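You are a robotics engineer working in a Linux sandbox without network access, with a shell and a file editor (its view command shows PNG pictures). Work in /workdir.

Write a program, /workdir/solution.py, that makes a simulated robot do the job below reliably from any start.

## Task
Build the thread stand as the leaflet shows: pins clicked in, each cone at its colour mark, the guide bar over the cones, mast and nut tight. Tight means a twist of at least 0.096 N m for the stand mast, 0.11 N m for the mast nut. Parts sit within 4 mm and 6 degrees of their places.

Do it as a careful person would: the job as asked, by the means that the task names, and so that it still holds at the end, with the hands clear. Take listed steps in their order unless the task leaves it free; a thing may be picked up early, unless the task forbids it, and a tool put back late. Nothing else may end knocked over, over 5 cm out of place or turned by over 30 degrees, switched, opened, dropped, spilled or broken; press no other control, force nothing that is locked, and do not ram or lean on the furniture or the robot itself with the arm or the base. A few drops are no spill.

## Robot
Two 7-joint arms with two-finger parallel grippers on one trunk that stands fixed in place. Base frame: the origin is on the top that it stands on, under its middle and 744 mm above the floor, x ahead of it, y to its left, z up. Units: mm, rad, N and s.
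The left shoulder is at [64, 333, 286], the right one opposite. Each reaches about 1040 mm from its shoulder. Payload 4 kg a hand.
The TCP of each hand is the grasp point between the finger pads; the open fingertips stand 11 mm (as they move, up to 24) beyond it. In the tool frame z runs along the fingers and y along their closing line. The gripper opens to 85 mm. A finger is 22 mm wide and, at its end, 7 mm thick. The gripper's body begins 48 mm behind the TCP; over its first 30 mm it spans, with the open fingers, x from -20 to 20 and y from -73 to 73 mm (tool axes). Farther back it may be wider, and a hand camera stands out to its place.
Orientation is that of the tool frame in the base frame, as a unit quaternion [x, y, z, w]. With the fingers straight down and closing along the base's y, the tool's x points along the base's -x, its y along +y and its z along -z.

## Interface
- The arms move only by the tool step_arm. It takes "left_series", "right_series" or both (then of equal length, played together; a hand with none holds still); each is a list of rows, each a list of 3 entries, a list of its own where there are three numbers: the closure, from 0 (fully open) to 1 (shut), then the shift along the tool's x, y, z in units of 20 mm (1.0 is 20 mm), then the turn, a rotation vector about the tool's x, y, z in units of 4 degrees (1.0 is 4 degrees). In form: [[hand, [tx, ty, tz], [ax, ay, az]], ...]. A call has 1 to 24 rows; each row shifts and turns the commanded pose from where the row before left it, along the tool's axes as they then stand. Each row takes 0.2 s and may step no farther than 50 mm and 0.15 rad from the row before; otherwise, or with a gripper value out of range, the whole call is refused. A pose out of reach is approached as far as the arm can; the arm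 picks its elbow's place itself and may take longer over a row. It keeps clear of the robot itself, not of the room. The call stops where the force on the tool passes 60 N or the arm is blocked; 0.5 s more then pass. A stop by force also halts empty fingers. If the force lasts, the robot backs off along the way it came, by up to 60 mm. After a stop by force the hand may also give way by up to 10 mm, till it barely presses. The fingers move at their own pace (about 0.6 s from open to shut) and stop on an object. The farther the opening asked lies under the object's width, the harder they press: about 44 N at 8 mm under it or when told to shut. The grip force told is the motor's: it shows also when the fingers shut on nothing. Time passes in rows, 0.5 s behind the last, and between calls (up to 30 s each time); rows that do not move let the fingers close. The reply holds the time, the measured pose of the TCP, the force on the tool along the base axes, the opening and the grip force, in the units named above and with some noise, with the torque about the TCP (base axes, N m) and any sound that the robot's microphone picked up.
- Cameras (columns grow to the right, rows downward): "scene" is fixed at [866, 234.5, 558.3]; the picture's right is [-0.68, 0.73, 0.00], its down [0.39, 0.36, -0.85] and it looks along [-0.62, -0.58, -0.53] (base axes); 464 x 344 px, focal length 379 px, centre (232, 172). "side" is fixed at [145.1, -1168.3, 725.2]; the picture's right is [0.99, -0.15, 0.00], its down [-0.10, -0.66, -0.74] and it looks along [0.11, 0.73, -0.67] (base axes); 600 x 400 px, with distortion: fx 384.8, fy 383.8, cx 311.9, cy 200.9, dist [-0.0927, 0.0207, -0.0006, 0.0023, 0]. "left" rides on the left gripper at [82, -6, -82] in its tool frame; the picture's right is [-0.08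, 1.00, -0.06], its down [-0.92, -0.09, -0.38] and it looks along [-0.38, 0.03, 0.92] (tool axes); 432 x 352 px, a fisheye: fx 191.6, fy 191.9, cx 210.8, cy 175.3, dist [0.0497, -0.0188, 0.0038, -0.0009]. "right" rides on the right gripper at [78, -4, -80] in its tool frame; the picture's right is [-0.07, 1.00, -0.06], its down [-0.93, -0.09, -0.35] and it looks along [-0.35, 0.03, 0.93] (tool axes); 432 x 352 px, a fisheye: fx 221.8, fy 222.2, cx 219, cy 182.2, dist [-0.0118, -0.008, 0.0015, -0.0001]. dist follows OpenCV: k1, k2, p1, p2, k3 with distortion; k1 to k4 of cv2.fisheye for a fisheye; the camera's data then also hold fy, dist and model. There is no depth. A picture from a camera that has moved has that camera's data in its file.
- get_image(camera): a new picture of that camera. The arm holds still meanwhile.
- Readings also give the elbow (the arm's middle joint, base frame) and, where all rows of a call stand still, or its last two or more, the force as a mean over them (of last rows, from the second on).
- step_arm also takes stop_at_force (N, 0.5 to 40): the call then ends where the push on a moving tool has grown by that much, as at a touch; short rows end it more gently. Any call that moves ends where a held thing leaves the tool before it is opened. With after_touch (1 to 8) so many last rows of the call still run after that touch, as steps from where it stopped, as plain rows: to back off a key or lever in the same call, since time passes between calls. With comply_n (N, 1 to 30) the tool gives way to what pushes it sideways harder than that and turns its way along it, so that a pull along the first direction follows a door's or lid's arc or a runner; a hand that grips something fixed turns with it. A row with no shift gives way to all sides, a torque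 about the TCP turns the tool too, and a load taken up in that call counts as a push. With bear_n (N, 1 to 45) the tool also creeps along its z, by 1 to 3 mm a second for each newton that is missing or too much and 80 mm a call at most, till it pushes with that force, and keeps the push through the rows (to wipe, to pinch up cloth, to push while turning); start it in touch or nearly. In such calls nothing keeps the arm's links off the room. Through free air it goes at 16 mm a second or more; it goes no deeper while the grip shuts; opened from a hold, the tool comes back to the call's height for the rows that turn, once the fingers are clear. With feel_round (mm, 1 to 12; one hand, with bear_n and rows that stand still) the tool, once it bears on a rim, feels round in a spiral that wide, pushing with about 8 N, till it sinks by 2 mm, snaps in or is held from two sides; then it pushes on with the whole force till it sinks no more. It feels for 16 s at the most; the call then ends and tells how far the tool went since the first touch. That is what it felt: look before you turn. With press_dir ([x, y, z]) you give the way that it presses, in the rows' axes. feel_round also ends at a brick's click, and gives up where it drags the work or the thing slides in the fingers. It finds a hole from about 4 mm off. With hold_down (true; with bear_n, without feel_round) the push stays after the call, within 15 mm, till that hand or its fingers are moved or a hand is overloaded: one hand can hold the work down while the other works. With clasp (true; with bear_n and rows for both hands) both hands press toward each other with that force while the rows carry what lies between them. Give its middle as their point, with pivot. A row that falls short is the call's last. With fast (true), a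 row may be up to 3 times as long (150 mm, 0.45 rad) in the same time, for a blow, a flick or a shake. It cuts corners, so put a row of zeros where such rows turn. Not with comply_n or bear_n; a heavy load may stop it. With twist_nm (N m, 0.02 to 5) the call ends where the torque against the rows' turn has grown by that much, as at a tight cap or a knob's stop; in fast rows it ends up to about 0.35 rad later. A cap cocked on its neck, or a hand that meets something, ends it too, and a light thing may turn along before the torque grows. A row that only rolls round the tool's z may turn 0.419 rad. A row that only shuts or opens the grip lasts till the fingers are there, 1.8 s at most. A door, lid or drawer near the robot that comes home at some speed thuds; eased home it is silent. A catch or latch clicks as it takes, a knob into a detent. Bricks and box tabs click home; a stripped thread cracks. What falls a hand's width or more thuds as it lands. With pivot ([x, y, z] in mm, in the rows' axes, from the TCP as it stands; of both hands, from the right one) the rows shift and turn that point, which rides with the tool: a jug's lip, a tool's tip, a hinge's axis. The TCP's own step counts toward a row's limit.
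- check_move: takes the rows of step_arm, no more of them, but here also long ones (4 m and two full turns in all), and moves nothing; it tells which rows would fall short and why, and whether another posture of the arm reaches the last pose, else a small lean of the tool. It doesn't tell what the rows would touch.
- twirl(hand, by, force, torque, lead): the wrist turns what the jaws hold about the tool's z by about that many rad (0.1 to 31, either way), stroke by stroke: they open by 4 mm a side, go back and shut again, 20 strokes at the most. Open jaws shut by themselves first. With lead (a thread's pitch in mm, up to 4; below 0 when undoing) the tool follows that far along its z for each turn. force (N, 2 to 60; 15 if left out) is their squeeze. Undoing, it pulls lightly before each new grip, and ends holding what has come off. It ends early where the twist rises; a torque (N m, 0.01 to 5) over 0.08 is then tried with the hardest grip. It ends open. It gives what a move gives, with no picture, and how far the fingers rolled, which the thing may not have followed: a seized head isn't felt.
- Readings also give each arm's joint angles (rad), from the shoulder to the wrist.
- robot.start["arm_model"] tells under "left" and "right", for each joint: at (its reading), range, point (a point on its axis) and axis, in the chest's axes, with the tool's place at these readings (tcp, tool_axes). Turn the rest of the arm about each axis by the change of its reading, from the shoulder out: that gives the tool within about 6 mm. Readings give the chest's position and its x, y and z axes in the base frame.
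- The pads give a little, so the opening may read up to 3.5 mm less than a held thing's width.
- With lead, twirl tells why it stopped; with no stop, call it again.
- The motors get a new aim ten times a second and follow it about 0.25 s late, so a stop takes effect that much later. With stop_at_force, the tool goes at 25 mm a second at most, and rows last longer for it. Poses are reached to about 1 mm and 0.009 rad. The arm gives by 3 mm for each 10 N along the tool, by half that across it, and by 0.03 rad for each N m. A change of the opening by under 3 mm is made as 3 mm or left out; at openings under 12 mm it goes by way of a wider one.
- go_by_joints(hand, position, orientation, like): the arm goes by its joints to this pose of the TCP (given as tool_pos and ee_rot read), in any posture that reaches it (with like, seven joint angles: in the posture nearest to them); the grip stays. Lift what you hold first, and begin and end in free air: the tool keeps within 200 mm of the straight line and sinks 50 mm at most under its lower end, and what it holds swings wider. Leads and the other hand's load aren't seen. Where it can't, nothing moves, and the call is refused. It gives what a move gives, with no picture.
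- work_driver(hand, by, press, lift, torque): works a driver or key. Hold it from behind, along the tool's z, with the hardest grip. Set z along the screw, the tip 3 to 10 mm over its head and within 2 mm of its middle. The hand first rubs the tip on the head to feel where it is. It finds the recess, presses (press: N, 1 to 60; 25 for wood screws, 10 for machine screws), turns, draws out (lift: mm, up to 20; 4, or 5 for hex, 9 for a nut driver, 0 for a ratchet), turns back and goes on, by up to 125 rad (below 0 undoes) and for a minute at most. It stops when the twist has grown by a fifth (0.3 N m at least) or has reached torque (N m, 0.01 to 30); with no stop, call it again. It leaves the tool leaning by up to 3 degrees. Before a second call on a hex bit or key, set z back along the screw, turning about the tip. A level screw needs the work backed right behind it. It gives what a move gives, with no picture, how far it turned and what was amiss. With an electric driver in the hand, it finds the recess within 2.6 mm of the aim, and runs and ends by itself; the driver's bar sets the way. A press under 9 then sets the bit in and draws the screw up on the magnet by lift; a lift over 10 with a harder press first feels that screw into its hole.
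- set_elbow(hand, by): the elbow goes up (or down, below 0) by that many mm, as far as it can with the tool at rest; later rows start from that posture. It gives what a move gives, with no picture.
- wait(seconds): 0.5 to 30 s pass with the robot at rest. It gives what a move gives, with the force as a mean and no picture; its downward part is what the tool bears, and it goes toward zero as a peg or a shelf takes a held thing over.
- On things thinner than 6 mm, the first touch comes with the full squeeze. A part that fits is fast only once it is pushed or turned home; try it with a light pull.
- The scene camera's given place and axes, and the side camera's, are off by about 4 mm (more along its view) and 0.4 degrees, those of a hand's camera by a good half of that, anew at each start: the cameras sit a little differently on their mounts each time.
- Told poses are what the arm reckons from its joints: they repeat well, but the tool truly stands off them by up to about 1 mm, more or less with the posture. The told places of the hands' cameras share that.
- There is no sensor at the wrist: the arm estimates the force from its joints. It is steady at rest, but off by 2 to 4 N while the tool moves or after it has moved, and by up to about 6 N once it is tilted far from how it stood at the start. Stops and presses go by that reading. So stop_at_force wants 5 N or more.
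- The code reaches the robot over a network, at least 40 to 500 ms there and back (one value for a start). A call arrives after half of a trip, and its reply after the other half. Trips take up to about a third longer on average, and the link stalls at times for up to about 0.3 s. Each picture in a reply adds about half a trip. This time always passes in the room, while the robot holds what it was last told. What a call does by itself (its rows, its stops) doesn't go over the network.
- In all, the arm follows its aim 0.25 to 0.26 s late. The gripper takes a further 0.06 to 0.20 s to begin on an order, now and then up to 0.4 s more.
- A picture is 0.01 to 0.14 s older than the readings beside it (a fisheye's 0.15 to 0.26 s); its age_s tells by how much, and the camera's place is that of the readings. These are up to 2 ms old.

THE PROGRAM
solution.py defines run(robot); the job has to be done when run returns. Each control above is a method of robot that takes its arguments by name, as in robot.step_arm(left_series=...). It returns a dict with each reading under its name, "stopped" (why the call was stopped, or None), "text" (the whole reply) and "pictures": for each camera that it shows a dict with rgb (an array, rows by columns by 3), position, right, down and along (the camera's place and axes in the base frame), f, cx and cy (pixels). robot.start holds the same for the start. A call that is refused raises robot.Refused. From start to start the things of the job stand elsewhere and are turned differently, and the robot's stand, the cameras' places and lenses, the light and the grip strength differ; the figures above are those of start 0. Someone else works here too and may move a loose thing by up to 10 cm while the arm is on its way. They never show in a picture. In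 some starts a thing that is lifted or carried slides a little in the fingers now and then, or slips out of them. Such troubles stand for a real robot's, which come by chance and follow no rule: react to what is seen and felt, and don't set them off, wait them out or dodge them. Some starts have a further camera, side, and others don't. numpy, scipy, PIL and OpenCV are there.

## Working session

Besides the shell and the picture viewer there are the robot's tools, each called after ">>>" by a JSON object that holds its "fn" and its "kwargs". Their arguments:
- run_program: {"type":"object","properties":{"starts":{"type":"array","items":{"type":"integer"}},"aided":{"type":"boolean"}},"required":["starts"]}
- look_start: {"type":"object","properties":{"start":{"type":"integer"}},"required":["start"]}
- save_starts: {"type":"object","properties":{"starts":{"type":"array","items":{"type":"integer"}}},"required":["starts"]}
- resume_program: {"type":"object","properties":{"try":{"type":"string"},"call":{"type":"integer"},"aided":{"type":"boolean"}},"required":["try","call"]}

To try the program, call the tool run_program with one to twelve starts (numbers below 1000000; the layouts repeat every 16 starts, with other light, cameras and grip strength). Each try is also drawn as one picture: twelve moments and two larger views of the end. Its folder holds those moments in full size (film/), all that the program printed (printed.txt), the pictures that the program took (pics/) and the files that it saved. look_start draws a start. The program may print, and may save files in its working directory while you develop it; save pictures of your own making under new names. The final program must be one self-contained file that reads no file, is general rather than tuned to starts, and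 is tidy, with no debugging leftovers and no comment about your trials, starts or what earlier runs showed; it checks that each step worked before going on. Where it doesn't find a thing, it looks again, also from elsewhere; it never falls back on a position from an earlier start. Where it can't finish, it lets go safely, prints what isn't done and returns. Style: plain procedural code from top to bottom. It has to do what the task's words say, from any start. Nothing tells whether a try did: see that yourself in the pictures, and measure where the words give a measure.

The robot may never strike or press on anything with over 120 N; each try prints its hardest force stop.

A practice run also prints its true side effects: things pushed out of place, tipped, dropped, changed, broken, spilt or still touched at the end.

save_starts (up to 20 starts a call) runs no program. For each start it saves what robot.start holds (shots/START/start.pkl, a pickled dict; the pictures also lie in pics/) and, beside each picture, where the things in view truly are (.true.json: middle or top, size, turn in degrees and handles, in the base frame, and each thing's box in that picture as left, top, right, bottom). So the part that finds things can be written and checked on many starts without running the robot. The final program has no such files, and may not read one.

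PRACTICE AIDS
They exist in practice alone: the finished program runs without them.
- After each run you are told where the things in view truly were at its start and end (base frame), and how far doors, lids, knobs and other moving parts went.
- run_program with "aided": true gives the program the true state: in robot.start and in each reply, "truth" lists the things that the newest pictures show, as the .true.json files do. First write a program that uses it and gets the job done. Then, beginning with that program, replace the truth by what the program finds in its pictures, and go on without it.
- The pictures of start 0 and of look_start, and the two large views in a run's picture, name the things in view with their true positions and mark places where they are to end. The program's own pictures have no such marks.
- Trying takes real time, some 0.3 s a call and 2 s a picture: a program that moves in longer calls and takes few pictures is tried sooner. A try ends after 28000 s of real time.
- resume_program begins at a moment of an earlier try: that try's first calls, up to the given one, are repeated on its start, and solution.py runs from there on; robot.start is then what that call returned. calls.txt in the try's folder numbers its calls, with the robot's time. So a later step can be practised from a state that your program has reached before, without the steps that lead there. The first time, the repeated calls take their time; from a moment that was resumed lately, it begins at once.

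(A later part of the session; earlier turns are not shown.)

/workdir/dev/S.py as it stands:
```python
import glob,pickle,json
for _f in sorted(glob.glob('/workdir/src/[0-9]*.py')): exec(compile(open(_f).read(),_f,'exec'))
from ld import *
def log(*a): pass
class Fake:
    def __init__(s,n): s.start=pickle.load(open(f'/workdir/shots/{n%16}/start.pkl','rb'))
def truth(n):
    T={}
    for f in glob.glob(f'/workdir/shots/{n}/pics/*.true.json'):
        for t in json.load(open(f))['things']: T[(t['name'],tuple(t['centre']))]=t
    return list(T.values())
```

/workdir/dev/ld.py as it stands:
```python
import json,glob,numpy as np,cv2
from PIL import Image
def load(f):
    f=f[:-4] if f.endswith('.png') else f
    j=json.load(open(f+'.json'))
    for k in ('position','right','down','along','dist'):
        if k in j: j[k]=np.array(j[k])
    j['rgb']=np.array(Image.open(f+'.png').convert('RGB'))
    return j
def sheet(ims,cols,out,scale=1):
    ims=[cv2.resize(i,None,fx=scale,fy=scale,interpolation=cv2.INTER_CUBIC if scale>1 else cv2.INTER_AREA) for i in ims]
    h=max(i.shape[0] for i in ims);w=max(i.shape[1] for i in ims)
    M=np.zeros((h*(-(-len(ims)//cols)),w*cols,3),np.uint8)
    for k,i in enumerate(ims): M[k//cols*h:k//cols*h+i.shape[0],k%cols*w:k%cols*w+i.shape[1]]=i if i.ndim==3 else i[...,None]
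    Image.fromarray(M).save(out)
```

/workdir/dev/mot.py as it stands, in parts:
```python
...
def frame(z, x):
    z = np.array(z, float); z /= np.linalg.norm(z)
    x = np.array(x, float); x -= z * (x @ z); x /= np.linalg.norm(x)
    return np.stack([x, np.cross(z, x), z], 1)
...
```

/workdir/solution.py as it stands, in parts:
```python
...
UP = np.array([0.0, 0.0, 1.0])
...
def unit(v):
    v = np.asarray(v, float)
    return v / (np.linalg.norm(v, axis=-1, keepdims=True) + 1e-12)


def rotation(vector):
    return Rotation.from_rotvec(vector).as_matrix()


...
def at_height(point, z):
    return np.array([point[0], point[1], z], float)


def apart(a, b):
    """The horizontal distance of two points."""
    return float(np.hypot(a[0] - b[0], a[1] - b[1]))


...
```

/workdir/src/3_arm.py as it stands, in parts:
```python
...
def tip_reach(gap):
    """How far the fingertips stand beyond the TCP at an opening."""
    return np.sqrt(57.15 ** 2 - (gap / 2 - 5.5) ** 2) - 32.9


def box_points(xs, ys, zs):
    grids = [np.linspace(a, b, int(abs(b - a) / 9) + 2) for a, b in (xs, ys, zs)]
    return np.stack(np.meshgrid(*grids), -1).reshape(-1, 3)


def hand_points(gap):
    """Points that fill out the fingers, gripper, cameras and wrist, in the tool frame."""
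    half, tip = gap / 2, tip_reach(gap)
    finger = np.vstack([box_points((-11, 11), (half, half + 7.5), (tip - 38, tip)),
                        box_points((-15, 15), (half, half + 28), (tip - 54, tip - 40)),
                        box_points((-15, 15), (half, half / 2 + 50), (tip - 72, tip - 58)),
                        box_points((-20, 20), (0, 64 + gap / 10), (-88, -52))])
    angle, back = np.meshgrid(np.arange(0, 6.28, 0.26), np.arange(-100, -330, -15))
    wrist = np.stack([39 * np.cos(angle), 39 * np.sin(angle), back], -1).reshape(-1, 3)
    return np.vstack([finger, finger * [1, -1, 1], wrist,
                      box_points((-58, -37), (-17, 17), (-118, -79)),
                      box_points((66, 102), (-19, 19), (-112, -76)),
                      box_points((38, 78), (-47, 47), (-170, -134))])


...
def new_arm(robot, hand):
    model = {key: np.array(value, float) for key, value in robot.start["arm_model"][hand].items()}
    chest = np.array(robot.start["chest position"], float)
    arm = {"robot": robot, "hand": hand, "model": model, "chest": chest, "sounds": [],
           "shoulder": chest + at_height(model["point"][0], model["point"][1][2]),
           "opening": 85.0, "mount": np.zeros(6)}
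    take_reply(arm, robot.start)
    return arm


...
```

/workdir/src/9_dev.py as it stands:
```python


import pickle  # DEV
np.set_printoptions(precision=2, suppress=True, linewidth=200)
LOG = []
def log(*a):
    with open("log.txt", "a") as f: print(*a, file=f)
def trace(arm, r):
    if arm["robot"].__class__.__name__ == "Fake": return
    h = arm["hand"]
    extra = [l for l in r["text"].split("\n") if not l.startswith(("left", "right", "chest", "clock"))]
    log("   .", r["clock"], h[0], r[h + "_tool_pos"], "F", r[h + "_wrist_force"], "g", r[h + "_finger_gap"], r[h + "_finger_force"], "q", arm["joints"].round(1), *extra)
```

View /workdir/dev/a.png

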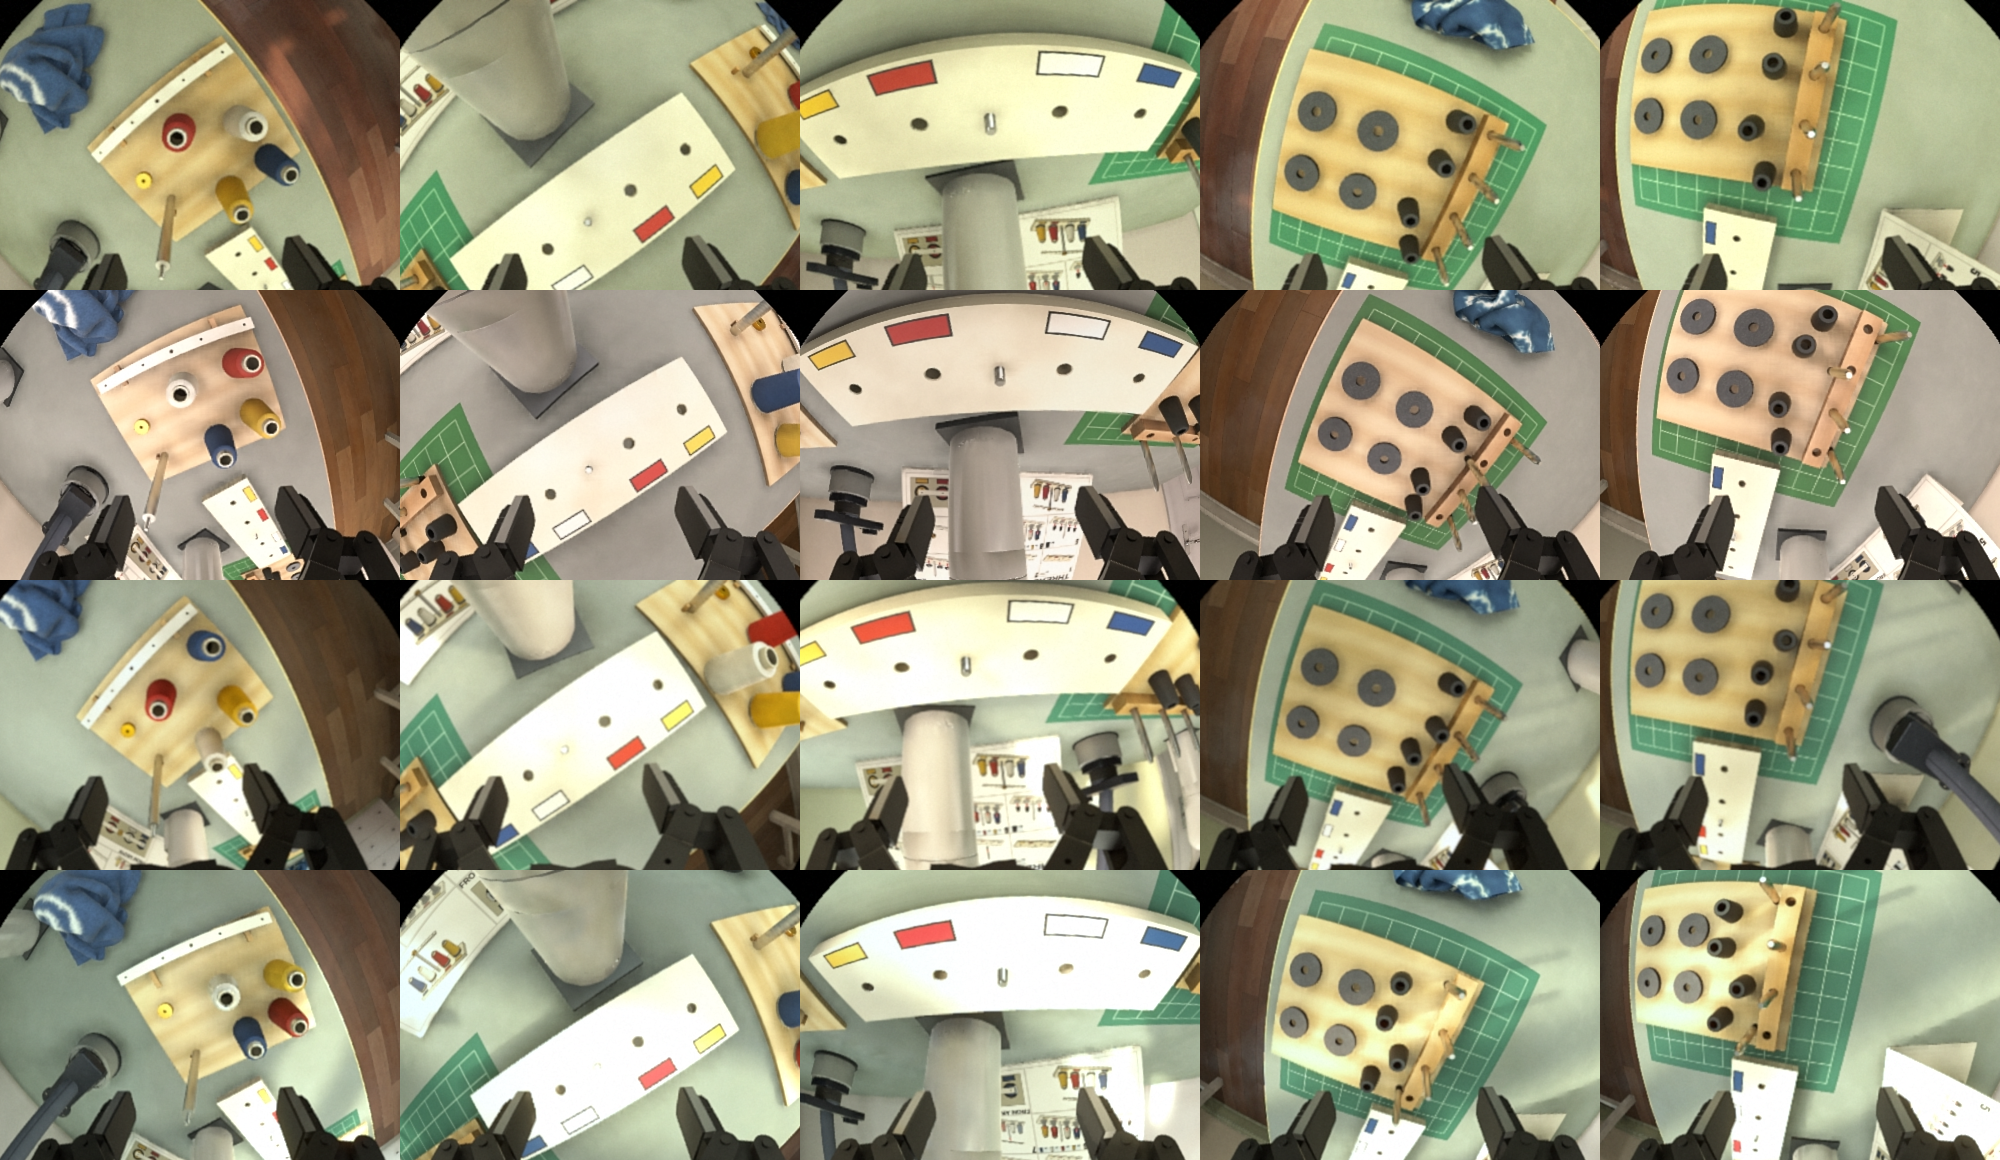

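```bash
cd /workdir
cat > src/1_cam.py <<'E'


# ---------------------------------------------------------------- pictures

FINE = 2


def project(view, points):
    """The pixels of base-frame points in a picture."""
    local = (points - view["position"]) @ view["axes"]
    x, y, z = local[..., 0], local[..., 1], local[..., 2]
    k = view["dist"]
    radius = np.hypot(x, y) + 1e-9
    if view["model"] == "fisheye":
        t = np.arctan2(radius, z)
        gain = t * (1 + t * t * (k[0] + t * t * (k[1] + t * t * (k[2] + t * t * k[3])))) / radius
    else:
        t = np.minimum(radius / np.maximum(z, 1e-3), 1.5)
        gain = t * (1 + t * t * (k[0] + t * t * k[1])) / radius
    return np.stack([x * gain, y * gain], -1) * view["focal"] + view["centre"]


def sample(image, pixels, zoom=1):
    """Image values between the pixels; zero outside."""
    flat = ((pixels + 0.5) * zoom - 0.5).astype(np.float32).reshape(-1, 2)
    grid = np.resize(flat, (len(flat) // 1024 + 1, 1024, 2))
    values = cv2.remap(image, grid, None, cv2.INTER_LINEAR).reshape(grid.size // 2, -1)
    return values[:len(flat)].reshape(pixels.shape[:-1] + image.shape[2:])


def remount(view, mount):
    """The view with its camera shifted and turned from the told pose, in the camera's axes."""
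    position, axes = view["told"]
    return dict(view, position=position + axes @ mount[:3], axes=axes @ rotation(mount[3:] / 200))


def make_view(picture, mount, hand):
    """A picture with its edge maps; the hand (point groups) and the lens's dark rim are masked."""
    axes = Rotation.from_matrix(np.stack([picture[k] for k in ("right", "down", "along")], 1)).as_matrix()
    rgb = np.asarray(picture["rgb"], np.float32)
    view = remount({"told": (np.array(picture["position"], float), axes), "rgb": rgb,
                    "focal": np.array([picture["f"], picture.get("fy", picture["f"])]),
                    "centre": np.array([picture["cx"], picture["cy"]]) - 0.5,
                    "dist": picture.get("dist", np.zeros(4)), "model": picture.get("model")}, mount)

    level = cv2.resize(np.sqrt(rgb + 10), None, fx=FINE, fy=FINE, interpolation=cv2.INTER_CUBIC)
    level = cv2.GaussianBlur(level, None, 0.6 * FINE)
    gx, gy = (cv2.Sobel(level, cv2.CV_32F, i, 1 - i, scale=FINE / 8) for i in (1, 0))
    xx, yy, xy = (gx * gx).mean(2), (gy * gy).mean(2), (gx * gy).mean(2)
    peak = cv2.dilate(xx + yy, cv2.getStructuringElement(cv2.MORPH_ELLIPSE, (7, 7)))
    peak = cv2.GaussianBlur(peak, None, 1.0) + 0.1 ** 2
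    view["edges"] = np.dstack([(xx - yy) / peak, 2 * xy / peak, gx.mean(2), gy.mean(2)])
    view["slopes"] = np.dstack([xx, yy, xy])

    _, areas = cv2.connectedComponents((cv2.blur(rgb.max(2), (3, 3)) < 9).astype(np.uint8))
    corners = areas[[0, 0, -1, -1], [0, -1, 0, -1]]
    hidden = np.isin(areas, corners[corners > 0]).astype(np.uint8)
    for points in hand:
        cv2.fillConvexPoly(hidden, cv2.convexHull(project(view, points).round().astype(np.int32)), 1)
    view["open"] = 1 - cv2.dilate(hidden, np.ones((7, 7))).astype(np.float32)
    return view


def edge_pixels(view, points, tangents):
    """Edge elements in a picture: their pixels and their normals, which point out of the part."""
    pixels = project(view, points)
    along = unit(project(view, points + 0.2 * tangents) - pixels)
    return pixels, np.stack([-along[..., 1], along[..., 0]], -1)


def edge_match(view, pixels, normals, shade):
    """How well the picture's edges lie along the elements, from -1 to 1."""
    found = sample(view["edges"], pixels, FINE)
    nx, ny = normals[..., 0], normals[..., 1]
    match = found[..., 0] * (nx * nx - ny * ny) + found[..., 1] * 2 * nx * ny
    wrong_way = shade * (found[..., 2] * nx + found[..., 3] * ny) > 0
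    return np.where(wrong_way, np.minimum(match, 0), match)


def score(views, outline, origins, axes, least=0.5):
    """The mean edge match of an outline at many poses, with at least so many views' worth in sight."""
    total, seen = np.zeros(len(origins)), np.zeros(len(origins))
    for view in views:
        in_sight = np.nonzero(unit(origins - view["position"]) @ view["axes"][:, 2] > 0.35)[0]
        for some in np.array_split(in_sight, len(in_sight) // 4000 + 1):
            points, tangents, shade, weight = outline(origins[some], axes[some], view["position"])
            pixels, normals = edge_pixels(view, points, tangents)
            weight = weight / (weight.sum(1, keepdims=True) + 1e-9) * sample(view["open"], pixels)
            total[some] += (weight * edge_match(view, pixels, normals, shade)).sum(1)
            seen[some] += weight.sum(1)
    return total / np.maximum(seen, least)


def edge_offsets(view, pixels, normals, shade, reach):
    """How far along its normal each element's edge lies in the picture, and how clear it is."""
    steps = np.arange(-reach, reach + 0.01, 0.5)
    along, normals = pixels[:, None] + normals[:, None] * steps[:, None], normals[:, None]
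    nx, ny = normals[..., 0], normals[..., 1]
    slopes = sample(view["slopes"], along, FINE)
    slope = np.sqrt(np.abs(slopes[..., 0] * nx * nx + slopes[..., 1] * ny * ny + 2 * slopes[..., 2] * nx * ny))
    before, here, after = slope[:, :-2], slope[:, 1:-1], slope[:, 2:]
    clear = edge_match(view, along, normals, shade[:, None])[:, 1:-1] * ((here >= before) & (here > after))
    best = np.arange(len(pixels)), np.argmax(clear * np.exp(-(steps[1:-1] / reach) ** 2), 1)
    between = (before - after)[best] / ((before - 2 * here + after)[best] - 1e-9)
    return steps[1:-1][best[1]] + 0.25 * np.clip(between, -1, 1), np.maximum(clear[best] - 0.15, 0)


def fit(scene, spread, reaches=(4, 3, 2, 2, 2)):
    """The parameters, about zero within spread, that lay scene(parameters) on the pictures' edges.

    scene gives a list of (view, outline, origin, axes).
    """
    def elements(values):
        return [(view, *(item[0] for item in outline(origin[None], axes[None], view["position"])))
                for view, outline, origin, axes in scene(values)]

    values, prior = np.zeros(len(spread)), 0.5 / np.square(spread)
    for reach in reaches:
        nudged = [elements(values + 0.05 * row) for row in np.eye(len(values))]
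        slopes, offsets, weights = [], [], []
        for index, (view, points, tangents, shade, weight) in enumerate(elements(values)):
            pixels, normals = edge_pixels(view, points, tangents)
            offset, clear = edge_offsets(view, pixels, normals, shade, reach)
            slopes.append(np.stack([((project(*other[index][:2]) - pixels) * normals).sum(1) / 0.05
                                    for other in nudged], 1))
            offsets.append(offset)
            weights.append(weight * clear * sample(view["open"], pixels))
        slopes, offsets, weights = np.vstack(slopes), np.concatenate(offsets), np.concatenate(weights)
        step = np.zeros(len(values))
        for width in (reach, reach / 2, reach / 3, reach / 3):
            weighed = slopes.T * weights / (1 + ((offsets - slopes @ step) / width) ** 2) ** 2
            step = np.linalg.solve(weighed @ slopes + np.diag(prior), weighed @ offsets - prior * values)
        values = values + step
    return values
E
cat > src/2_parts.py <<'E'


# ---------------------------------------------------------------- the parts' outlines

SEATS = (-128.0, -52.0, 52.0, 128.0)
BASE_THICK, STUD_HIGH, TRAY_THICK, BAR_THICK = 22.0, 17.0, 9.0, 8.0
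MARK_OUT = -44.5
LIGHT, DARK = 1, -1


def flat_outline(scale, rectangles, holes):
    """The outline of a flat face: rectangles (x, y, length, width, shade) and holes (x, radius)."""
    rows = []
    for x, y, length, width, shade in rectangles:
        corners = np.array([[-1, -1], [1, -1], [1, 1], [-1, 1], [-1, -1]]) * [length / 2, width / 2] + [x, y]
        for a, b in zip(corners, corners[1:]):
            count = int(np.linalg.norm(b - a) / 30) + 3
            rows += [(*(a + (b - a) * (i + 1) / (count + 1)), 0, *unit(b - a), 0, shade) for i in range(count)]
    for x, radius in holes:
        rows += [(x + radius * np.cos(a), radius * np.sin(a), 0, -np.sin(a), np.cos(a), 0, DARK)
                 for a in np.arange(10) * np.pi / 5]
    rows = np.array(rows)

    def outline(origins, axes, eye):
        ones, turned = np.ones((len(origins), len(rows))), axes.transpose(0, 2, 1)
        return origins[:, None] + scale * rows[:, :3] @ turned, rows[:, 3:6] @ turned, ones * rows[:, 6], ones
    return outline


def base_outline(scale, holes=SEATS):
    marks = [(x, MARK_OUT, 42.5, 17.5, DARK) for x in SEATS]
    return flat_outline(scale, [(0, 0, 340, 110, LIGHT)] + marks, [(x, 6.1) for x in holes])


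def bar_outline(scale):
    return flat_outline(scale, [(0, 0, 286, 20, LIGHT)], [(0, 3.3)] + [(x, 2.3) for x in SEATS])


def upright(yaw):
    return rotation(np.multiply.outer(yaw, UP))


def grid_about(centre, reach, step):
    x, y = np.meshgrid(*[np.arange(-reach, reach + 1e-6, step)] * 2)
    return (centre + np.stack([x, y, 0 * x], -1))[np.hypot(x, y) <= reach]


def strongest(origins, scores, spacing, count):
    """Indices of the best scores that lie apart."""
    chosen, scores = [], scores.copy()
    while len(chosen) < count and scores.max() > 0:
        chosen.append(int(np.argmax(scores)))
        scores[np.linalg.norm(origins - origins[chosen[-1]], axis=1) < spacing] = 0
    return chosen


def flat_candidates(view, outline, centre, reach, count):
    """Likely level poses (origin, yaw) of a flat outline, at the height of centre."""
    step, half = 2.5, 76
    line = np.arange(-reach - step * half, reach + step * half, step)
    ground = centre + np.stack([*np.meshgrid(line, line), np.zeros((len(line),) * 2)], -1)
    pixels = project(view, ground)
    grey = cv2.GaussianBlur(np.sqrt(sample(view["rgb"].min(2), pixels) + 10), None, 1.0)
    slopes = [cv2.Sobel(grey, cv2.CV_32F, i, 1 - i, scale=1 / 8) for i in (1, 0)]
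    gain = sample(view["open"], pixels) / (np.hypot(*slopes) + 0.15)
    best, best_yaw = np.zeros(grey.shape), np.zeros(grey.shape)
    for yaw in np.radians(np.arange(0, 360, 2.0)):
        points, tangents, shade, _ = (item[0] for item in outline(np.zeros((1, 3)), upright([yaw]), None))
        column, row = (np.round(points[:, :2] / step).astype(int) + half).T
        response = 0
        for slope, inward in zip(slopes, (-tangents[:, 1], tangents[:, 0])):
            kernel = np.zeros((2 * half + 1,) * 2, np.float32)
            np.add.at(kernel, (row, column), shade * inward / len(shade))
            response = response + cv2.filter2D(slope * gain, -1, kernel, borderType=cv2.BORDER_CONSTANT)
        best_yaw[response > best] = yaw
        best = np.maximum(best, response)
    best[np.linalg.norm(ground - centre, axis=-1) > reach] = 0
    ground = ground.reshape(-1, 3)
    return [(ground[i], best_yaw.flat[i]) for i in strongest(ground, best.ravel(), 12, count)]
E
python3 - <<'E'
import re
p='/workdir/src/3_arm.py'; s=open(p).read()
old=s[s.index('def hand_points'):s.index('    angle, back')]
new='''def finger_boxes(gap):
    """Point groups that fill out the fingers and their links, in the tool frame."""
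    half, tip = gap / 2, tip_reach(gap)
    boxes = [box_points((-11, 11), (half, half + 7.5), (tip - 38, tip)),
             box_points((-15, 15), (half, half + 28), (tip - 54, tip - 40)),
             box_points((-15, 15), (half / 2, half / 2 + 50), (tip - 72, tip - 56)),
             box_points((-20, 20), (0, 64 + gap / 10), (-88, -52))]
    return boxes + [box * [1, -1, 1] for box in boxes]


def hand_points(gap):
    """Points that fill out the fingers, gripper, cameras and wrist, in the tool frame."""
'''
s=s.replace(old,new).replace("[finger, finger * [1, -1, 1], wrist,","[*finger_boxes(gap), wrist,")
open(p,'w').write(s)
E
cat >> dev/S.py <<'E'
def views008(n,mount=np.zeros(6)):
    st=Fake(n).start; out=[]
    for f in sorted(glob.glob(f'/workdir/runs/008_start{n}/pics/*.png'))[4:]:
        h=f.split('_')[-1][:-4]; p=load(f); p0=st['pictures'][h]
        A=lambda p:np.stack([p[k] for k in ('right','down','along')],1)
        R0=Rotation.from_quat(st[h+'_ee_rot']).as_matrix()
        hand=[(b@R0.T+st[h+'_tool_pos']-p0['position'])@A(p0)@A(p).T+p['position'] for b in finger_boxes(85)]
        out.append(make_view(p,mount,hand))
    return out
def draw(view,items,z=2,im=None):
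    if im is None: im=cv2.resize((view['rgb']*(0.6+0.4*view['open'][...,None])).astype(np.uint8),None,fx=z,fy=z,interpolation=cv2.INTER_CUBIC)
    for o,org,ax in items:
        P,T,sh,w=(i[0] for i in o(org[None],ax[None],view['position']))
        for q in (project(view,P[w>0])+.5)*z-.5: cv2.circle(im,tuple(np.round(q*8).astype(int)),6,(255,0,255),-1,cv2.LINE_AA,3)
    return im
E
cat > dev/t.py <<'E'
from S import *
import time
res={}
for n in (0,1,2,4,5,7,8,10,13,15):
    t0=time.time()
    V=views008(n); b=[t for t in truth(n) if 'base' in t['name']][0]
    c=[]
    for v in V[:2]:
        for o,yaw in flat_candidates(v,base_outline(.96),at_height(v['position']-[130,0,0],15),450,3):
            f=lambda p:(base_outline(.96*(1+p[3]/170)),o+[p[0],p[1],0],upright(yaw+p[2]/170))
            p=fit(lambda p:[(v,*f(p))],[20]*4); ol,oo,ax=f(p)
            c.append((score([v],ol,oo[None],ax[None],.8)[0],oo,yaw+p[2]/170,.96*(1+p[3]/170)))
    c.sort(key=lambda x:-x[0]); _,o,yaw,s=c[0]
    for W,reaches in ((V[5:6],(8,5,3)),(V[5:12],(12,8,6,4,3,2,2,2))):
        def sc(p):
            ol=base_outline(s*(1+p[4]/170))
            return [(remount(v,p[5:]),ol,o+p[:3],upright(yaw+p[3]/170)) for v in W]
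        p=fit(sc,[20,20,5,20,5]+([3]*3+[1]*3 if len(W)>1 else [.01]*6),reaches)
        scs=[score([v],ol,oo[None],ax[None],.1)[0] for v,ol,oo,ax in sc(p)]
        o=o+p[:3];yaw+=p[3]/170;s*=1+p[4]/170
    dev=[fit(lambda q:[(remount(v,p[5:]),base_outline(s),o+q[:3],upright(yaw+q[3]/170))],[9]*4)[:3] for v in W]
    print(n,np.round([x[0] for x in c[:3]],2),'err',(o-b['centre'])[:2],'ztop',round(o[2]+17*s-b['foot_top_z'][1],1),'zf',round(o[2]-22*s-b['foot_top_z'][0],1),round(np.degrees(yaw)-b['yaw'],1),round(s*340-b['size'][0],1),'m',p[5:],np.round(min(scs),2),'dev',np.std(dev,0),round(time.time()-t0))
    res[n]=(o,yaw,s,p[5:])
pickle.dump(res,open('dev/cal.pkl','wb'))
sheet([draw(v,[(base_outline(s),o,upright(yaw))]) for v in [remount(v,p[5:]) for v in (V[6],V[9])]],2,'dev/a.png')
E
python3 dev/t.py
```

```text
0 [0.6  0.31 0.27] err [ 0.68 -0.28] ztop 0.6 zf 0.9 -0.0 1.5 m [2.67 0.96 4.74 0.19 1.4  0.2 ] 0.53 dev [0.35 0.17 0.21] 8
1 [0.52 0.31 0.2 ] err [ 0.03 -0.75] ztop 1.4 zf 1.1 0.1 1.6 m [ 1.39  0.77 -0.4   0.38  0.01 -0.63] 0.49 dev [0.22 0.23 0.27] 8
2 [0.52 0.28 0.19] err [-0.02  0.23] ztop 1.2 zf 1.7 -0.3 0.6 m [ 1.07 -1.36  0.05 -0.06 -0.5  -0.22] 0.47 dev [0.16 0.13 0.22] 8
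4 [0.58 0.3  0.24] err [ 0.15 -0.14] ztop 0.6 zf 0.8 0.5 2.3 m [ 2.6  -1.63  2.38  0.67  0.46  0.39] 0.54 dev [0.55 0.14 0.6 ] 8
5 [0.55 0.28 0.26] err [ 0.06 -1.1 ] ztop 0.4 zf -0.2 0.3 2.0 m [-0.63  0.19  2.4  -0.16  1.41 -2.37] 0.5 dev [0.21 0.2  0.21] 8
7 [0.59 0.27 0.22] err [0.56 0.43] ztop 0.5 zf 1.0 0.3 1.8 m [ 1.41  0.32  1.66 -0.63 -0.16 -0.16] 0.54 dev [0.42 0.11 0.29] 7
8 [0.57 0.27 0.21] err [-1.35 -0.21] ztop 1.2 zf 0.9 0.7 0.1 m [ 2.99  1.43 -4.09 -0.59 -0.74 -0.94] 0.44 dev [0.56 0.26 0.88] 7
10 [0.56 0.32 0.25] err [ 0.74 -0.46] ztop 1.1 zf 0.8 -0.6 0.9 m [ 0.81 -0.4   1.15  0.26  0.83 -0.45] 0.5 dev [0.36 0.19 0.27] 7
13 [0.55 0.29 0.22] err [-1.85 -0.14] ztop 1.5 zf 1.4 0.2 1.6 m [ 0.36 -0.48 -0.82 -1.02 -0.72 -1.03] 0.42 dev [0.39 0.21 0.59] 7
15 [0.56 0.34 0.24] err [ 0.37 -0.14] ztop 1.3 zf 1.1 0.5 1.9 m [-2.44  2.36  4.8   0.38  0.12 -0.02] 0.54 dev [0.47 0.23 0.41] 7
```

View /workdir/dev/a.png

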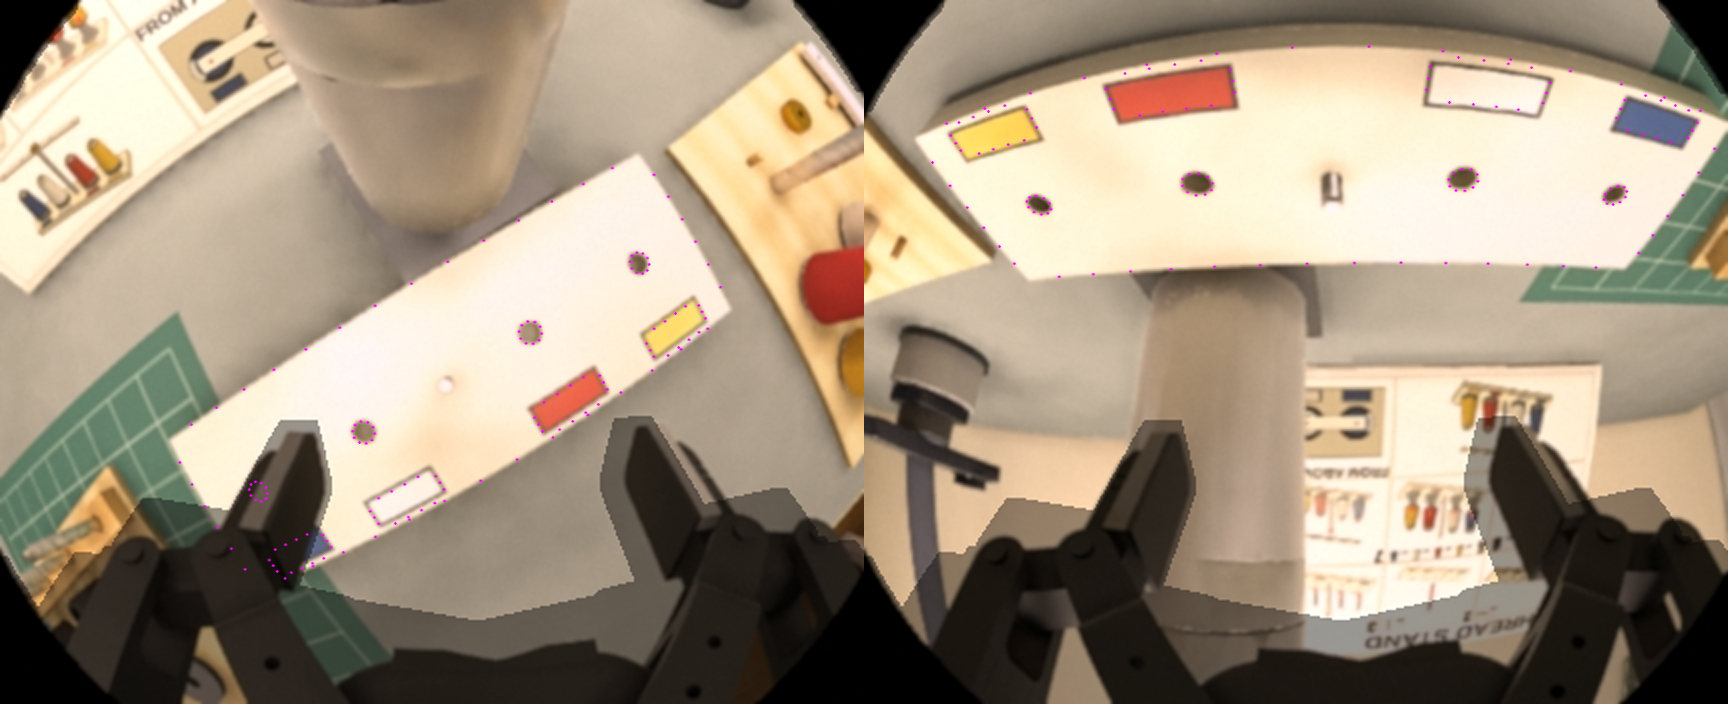

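```bash
cd /workdir; cat >> src/2_parts.py <<'E'


# Sections of the round parts from foot to top: (radius, height, weight of the circle there, its
# shade, weight of the side that follows). The last circle of a hollow part is its bore.
SECTIONS = {
    "mast": [(8, 0, 0.5, 0, 4), (8, 180, 1.5, 0, 0), (3, 180, 0, 0, 1), (3, 200, 0.5, 0, 0)],
    "pin": [(5.5, 0, 0.2, DARK, 0.4), (5.5, 14, 0, 0, 0), (6, 14, 0, 0, 3), (6, 83, 0, 0, 1), (3.2, 95, 1, 0, 0)],
    "pad": [(27, 0, 2, DARK, 0), (27, 9, 3, DARK, 0), (6.8, 9, 1, 0, 0)],
    "holder": [(16.5, 0, 2, DARK, 2), (11.5, 42, 1.5, 0, 0), (6.8, 42, 1.5, DARK, 0)],
    "cone": [(27, 4, 1.5, 0, 3), (18.5, 90, 1.5, 0, 0), (11.5, 90, 0, 0, 0.3), (11.5, 100, 1, 0, 0),
             (8, 100, 2, DARK, 0)],
    "nut": [(14, 0, 2, 0, 0.5), (14, 11, 3, 0, 0), (3, 11, 1.5, DARK, 0)],
}


def round_outline(kind, scale):
    """The outline of a round part as seen from an eye: its visible circles and its two sides."""
    section = np.array(SECTIONS[kind], float) * [scale, scale, 1, 1, 1]
    ends = np.vstack([[0, section[0, 1]], section[:, :2], [0, section[-1, 1]]])
    faces = unit(np.diff(ends, axis=0))[:, ::-1] * [1, -1]
    circles, sides = [], []
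    for i, (radius, z, weight, shade, side_weight) in enumerate(section):
        count = 2 * int(4 + radius / 3) if weight else 0
        circles += [(radius, z, (k + 0.5) * 2 * np.pi / count, weight / count, shade, *faces[i], *faces[i + 1])
                    for k in range(count)]
        dr, dz = ends[i + 2] - ends[i + 1]
        count = int(1.5 + dz / 14) if side_weight else 0
        sides += [(radius + dr * (k + 0.5) / count, z + dz * (k + 0.5) / count, sign, side_weight / count / 2,
                   shade, dr / dz) for k in range(count) for sign in (-1, 1)]
    circles, sides = np.array(circles).T, np.array(sides).reshape(-1, 6).T

    def outline(origins, axes, eye):
        up = axes[:, None, :, 2]
        high = ((eye - origins[:, None]) * up).sum(-1)
        toward = eye - origins[:, None] - high[..., None] * up
        far, toward = np.linalg.norm(toward, axis=-1) + 1e-6, unit(toward)
        across = np.cross(up, toward)

        def outward(angle):
            return np.cos(angle)[..., None] * toward + np.sin(angle)[..., None] * across

        radius, z, angle, weight, shade, *normals = circles
        facing = [(far * np.cos(angle) - radius) * nr + (high - z) * nz > 0 for nr, nz in (normals[:2], normals[2:])]
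        first = (radius[:, None] * outward(angle) + z[:, None] * up + origins[:, None],
                 outward(angle + np.pi / 2) * np.sign(high - z)[..., None],
                 shade * (high - z > 0.5 * far), weight * (facing[0] | facing[1]) * 8)
        radius, z, sign, weight, shade, slope = sides
        cosine = (radius + slope * (high - z)) / far
        rim = outward(sign * np.arccos(np.clip(cosine, -1, 1)))
        second = (radius[:, None] * rim + z[:, None] * up + origins[:, None],
                  (slope[:, None] * rim + up) * sign[:, None], shade + 0 * far, weight * (np.abs(cosine) < 0.8) * 8)
        return [np.concatenate(pair, 1) for pair in zip(first, second)]
    return outline
E
cat > dev/t.py <<'E'
from S import *
import S,time
cal=pickle.load(open('dev/cal.pkl','rb'))
rows=[]
for n in (0,1,2,4,5,7,10,15):
    o,yaw,s,m=cal[n];V=views008(n,m)[5:12];b=[t for t in truth(n) if 'base' in t['name']][0];s=b['size'][0]/340
    d0=np.array([340,110,128,52,-44.5,42.5,17.5,6.1,128,52])
    def sc(p):
        L,W,a,b_,mo,ml,mw,r,a2,b2=d0+p[10:]
        ol=flat_outline(s,[(0,0,L,W,1)]+[(x,mo,ml,mw,-1) for x in(-a2,-b2,b2,a2)],[(x,r) for x in(-a,-b_,b_,a)])
        return [(remount(v,m+p[4:10]),ol,o+p[:3],upright(yaw+p[3]/170)) for v in V]
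    p=fit(sc,[5]*20,(4,3,2,2))
    print(n,d0+p[10:],(o+p[:3]-b['centre'])[:2],round(o[2]+p[2]-b['foot_top_z'][0],1)/s,m+p[4:10]);rows.append(d0+p[10:])
print(np.median(rows,0))
E
python3 dev/t.py &
cat > dev/t2.py <<'E'
from S import *
import S,time
cal=pickle.load(open('dev/cal.pkl','rb'))
R={}
for n in (0,1,2,4,5,7,8,10,13,15):
    o,yaw,s,m=cal[n];V=views008(n,m);A=upright(yaw);z=o[2]-13*s-.8
    for kind,cnt,side in (('mast',1,1),('nut',1,1),('cone',4,1),('pin',4,-1),('pad',4,-1),('holder',4,-1)):
        t0=time.time()
        W=V[2:5] if side>0 else V[12:15]
        G=grid_about(at_height(o+A@[330*side,-30,0],z),220,3.); ol=round_outline(kind,s)
        I=np.broadcast_to(np.eye(3),(len(G),3,3))
        sc=score(W,ol,G,I,1.8);out=[]
        for i in strongest(G,sc,12,cnt+3):
            p=G[i]+np.r_[fit(lambda p:[(v,ol,G[i]+[p[0],p[1],p[2]],np.eye(3)) for v in W],[5,5,1],(3,2))]
            out.append((score(W,ol,p[None],I[:1],1.8)[0],p,sc[i]))
        out.sort(key=lambda x:-x[0]);R[n,kind]=[x[1] for x in out[:cnt]]
        print(n if kind=='mast' else '',kind,'%.2f/%.2f'%(out[cnt-1][0],out[cnt][0]),'(%.2f)'%min(x[2] for x in out[:cnt]),end=' ',file=open('dev/o.txt','a'))
    print(round(time.time()-t0,1),file=open('dev/o.txt','a'))
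pickle.dump(R,open('dev/found.pkl','wb'))
E
rm -f dev/o.txt; python3 dev/t2.py; wait; cat dev/o.txt
```

```text
0 [341.01 110.73 127.61  51.74 -42.33  43.88  17.82   5.87 128.22  52.14] [ 0.86 -0.34] 23.498470948012233 [ 2.72  0.67  4.89 -0.16  1.39  0.22]
1 [340.92 110.6  127.48  51.83 -42.31  44.08  18.     5.95 128.25  52.15] [ 0.29 -0.77] 23.89189189189189 [ 1.42  0.76 -0.28  0.27 -0.03 -0.57]
2 [340.47 110.43 127.7   51.82 -42.36  44.21  18.16   6.22 128.24  52.15] [0.14 0.19] 24.226299694189603 [ 1.26 -1.51 -0.02 -0.21 -0.62 -0.32]
4 [341.97 111.25 127.69  51.89 -42.33  43.79  17.73   5.64 128.3   52.1 ] [ 0.39 -0.15] 23.628930817610065 [ 2.59 -1.77  2.43  0.36  0.53  0.42]
5 [341.74 110.93 127.99  52.01 -42.49  44.18  18.06   6.08 128.57  52.32] [ 0.15 -1.16] 22.191616766467067 [-0.78 -0.03  2.49 -0.29  1.57 -2.56]
7 [341.66 111.15 127.67  51.9  -42.3   43.86  17.79   5.77 128.35  52.16] [0.81 0.5 ] 23.538461538461537 [ 1.71 -0.04  1.76 -1.03 -0.35 -0.24]
10 [340.51 110.51 127.63  51.85 -42.23  44.03  17.95   6.01 128.17  52.12] [ 0.94 -0.41] 23.42222222222222 [ 1.04 -0.65  1.19 -0.01  0.68 -0.48]
15 [341.34 110.95 127.32  51.74 -42.25  43.75  17.78   5.62 128.06  52.08] [ 0.61 -0.11] 23.789473684210527 [-2.56  2.11  4.96  0.03  0.23  0.08]
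[341.17 110.83 127.65  51.84 -42.32  43.96  17.89   5.91 128.24  52.14]
0 mast 0.58/0.22 (0.43)  nut 0.65/0.23 (0.61)  cone 0.57/0.14 (0.46)  pin 0.26/0.16 (0.16)  pad 0.55/0.19 (0.42)  holder 0.56/0.16 (0.44) 0.5
1 mast 0.51/0.22 (0.43)  nut 0.58/0.23 (0.45)  cone 0.53/0.18 (0.45)  pin 0.32/0.18 (0.20)  pad 0.54/0.18 (0.48)  holder 0.54/0.14 (0.45) 0.5
2 mast 0.55/0.19 (0.35)  nut 0.50/0.16 (0.46)  cone 0.48/0.13 (0.34)  pin 0.32/0.22 (0.23)  pad 0.56/0.20 (0.37)  holder 0.60/0.17 (0.40) 0.5
4 mast 0.45/0.19 (0.33)  nut 0.69/0.25 (0.61)  cone 0.58/0.13 (0.49)  pin 0.30/0.24 (0.22)  pad 0.63/0.23 (0.51)  holder 0.61/0.20 (0.43) 0.5
5 mast 0.52/0.19 (0.32)  nut 0.60/0.24 (0.36)  cone 0.45/0.17 (0.35)  pin 0.31/0.22 (0.19)  pad 0.55/0.19 (0.41)  holder 0.61/0.18 (0.37) 0.5
7 mast 0.55/0.28 (0.46)  nut 0.59/0.26 (0.55)  cone 0.55/0.17 (0.48)  pin 0.31/0.23 (0.22)  pad 0.62/0.18 (0.49)  holder 0.51/0.18 (0.43) 0.5
8 mast 0.54/0.25 (0.45)  nut 0.73/0.24 (0.53)  cone 0.49/0.21 (0.40)  pin 0.21/0.18 (0.22)  pad 0.61/0.21 (0.51)  holder 0.50/0.17 (0.47) 0.6
10 mast 0.49/0.20 (0.39)  nut 0.58/0.23 (0.47)  cone 0.51/0.15 (0.38)  pin 0.28/0.21 (0.20)  pad 0.63/0.18 (0.41)  holder 0.56/0.15 (0.45) 0.5
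13 mast 0.47/0.20 (0.41)  nut 0.61/0.22 (0.57)  cone 0.50/0.15 (0.50)  pin 0.33/0.21 (0.19)  pad 0.49/0.26 (0.39)  holder 0.63/0.16 (0.49) 0.5
15 mast 0.51/0.22 (0.39)  nut 0.40/0.25 (0.31)  cone 0.51/0.15 (0.48)  pin 0.20/0.20 (0.21)  pad 0.57/0.23 (0.54)  holder 0.45/0.18 (0.32) 0.5
```

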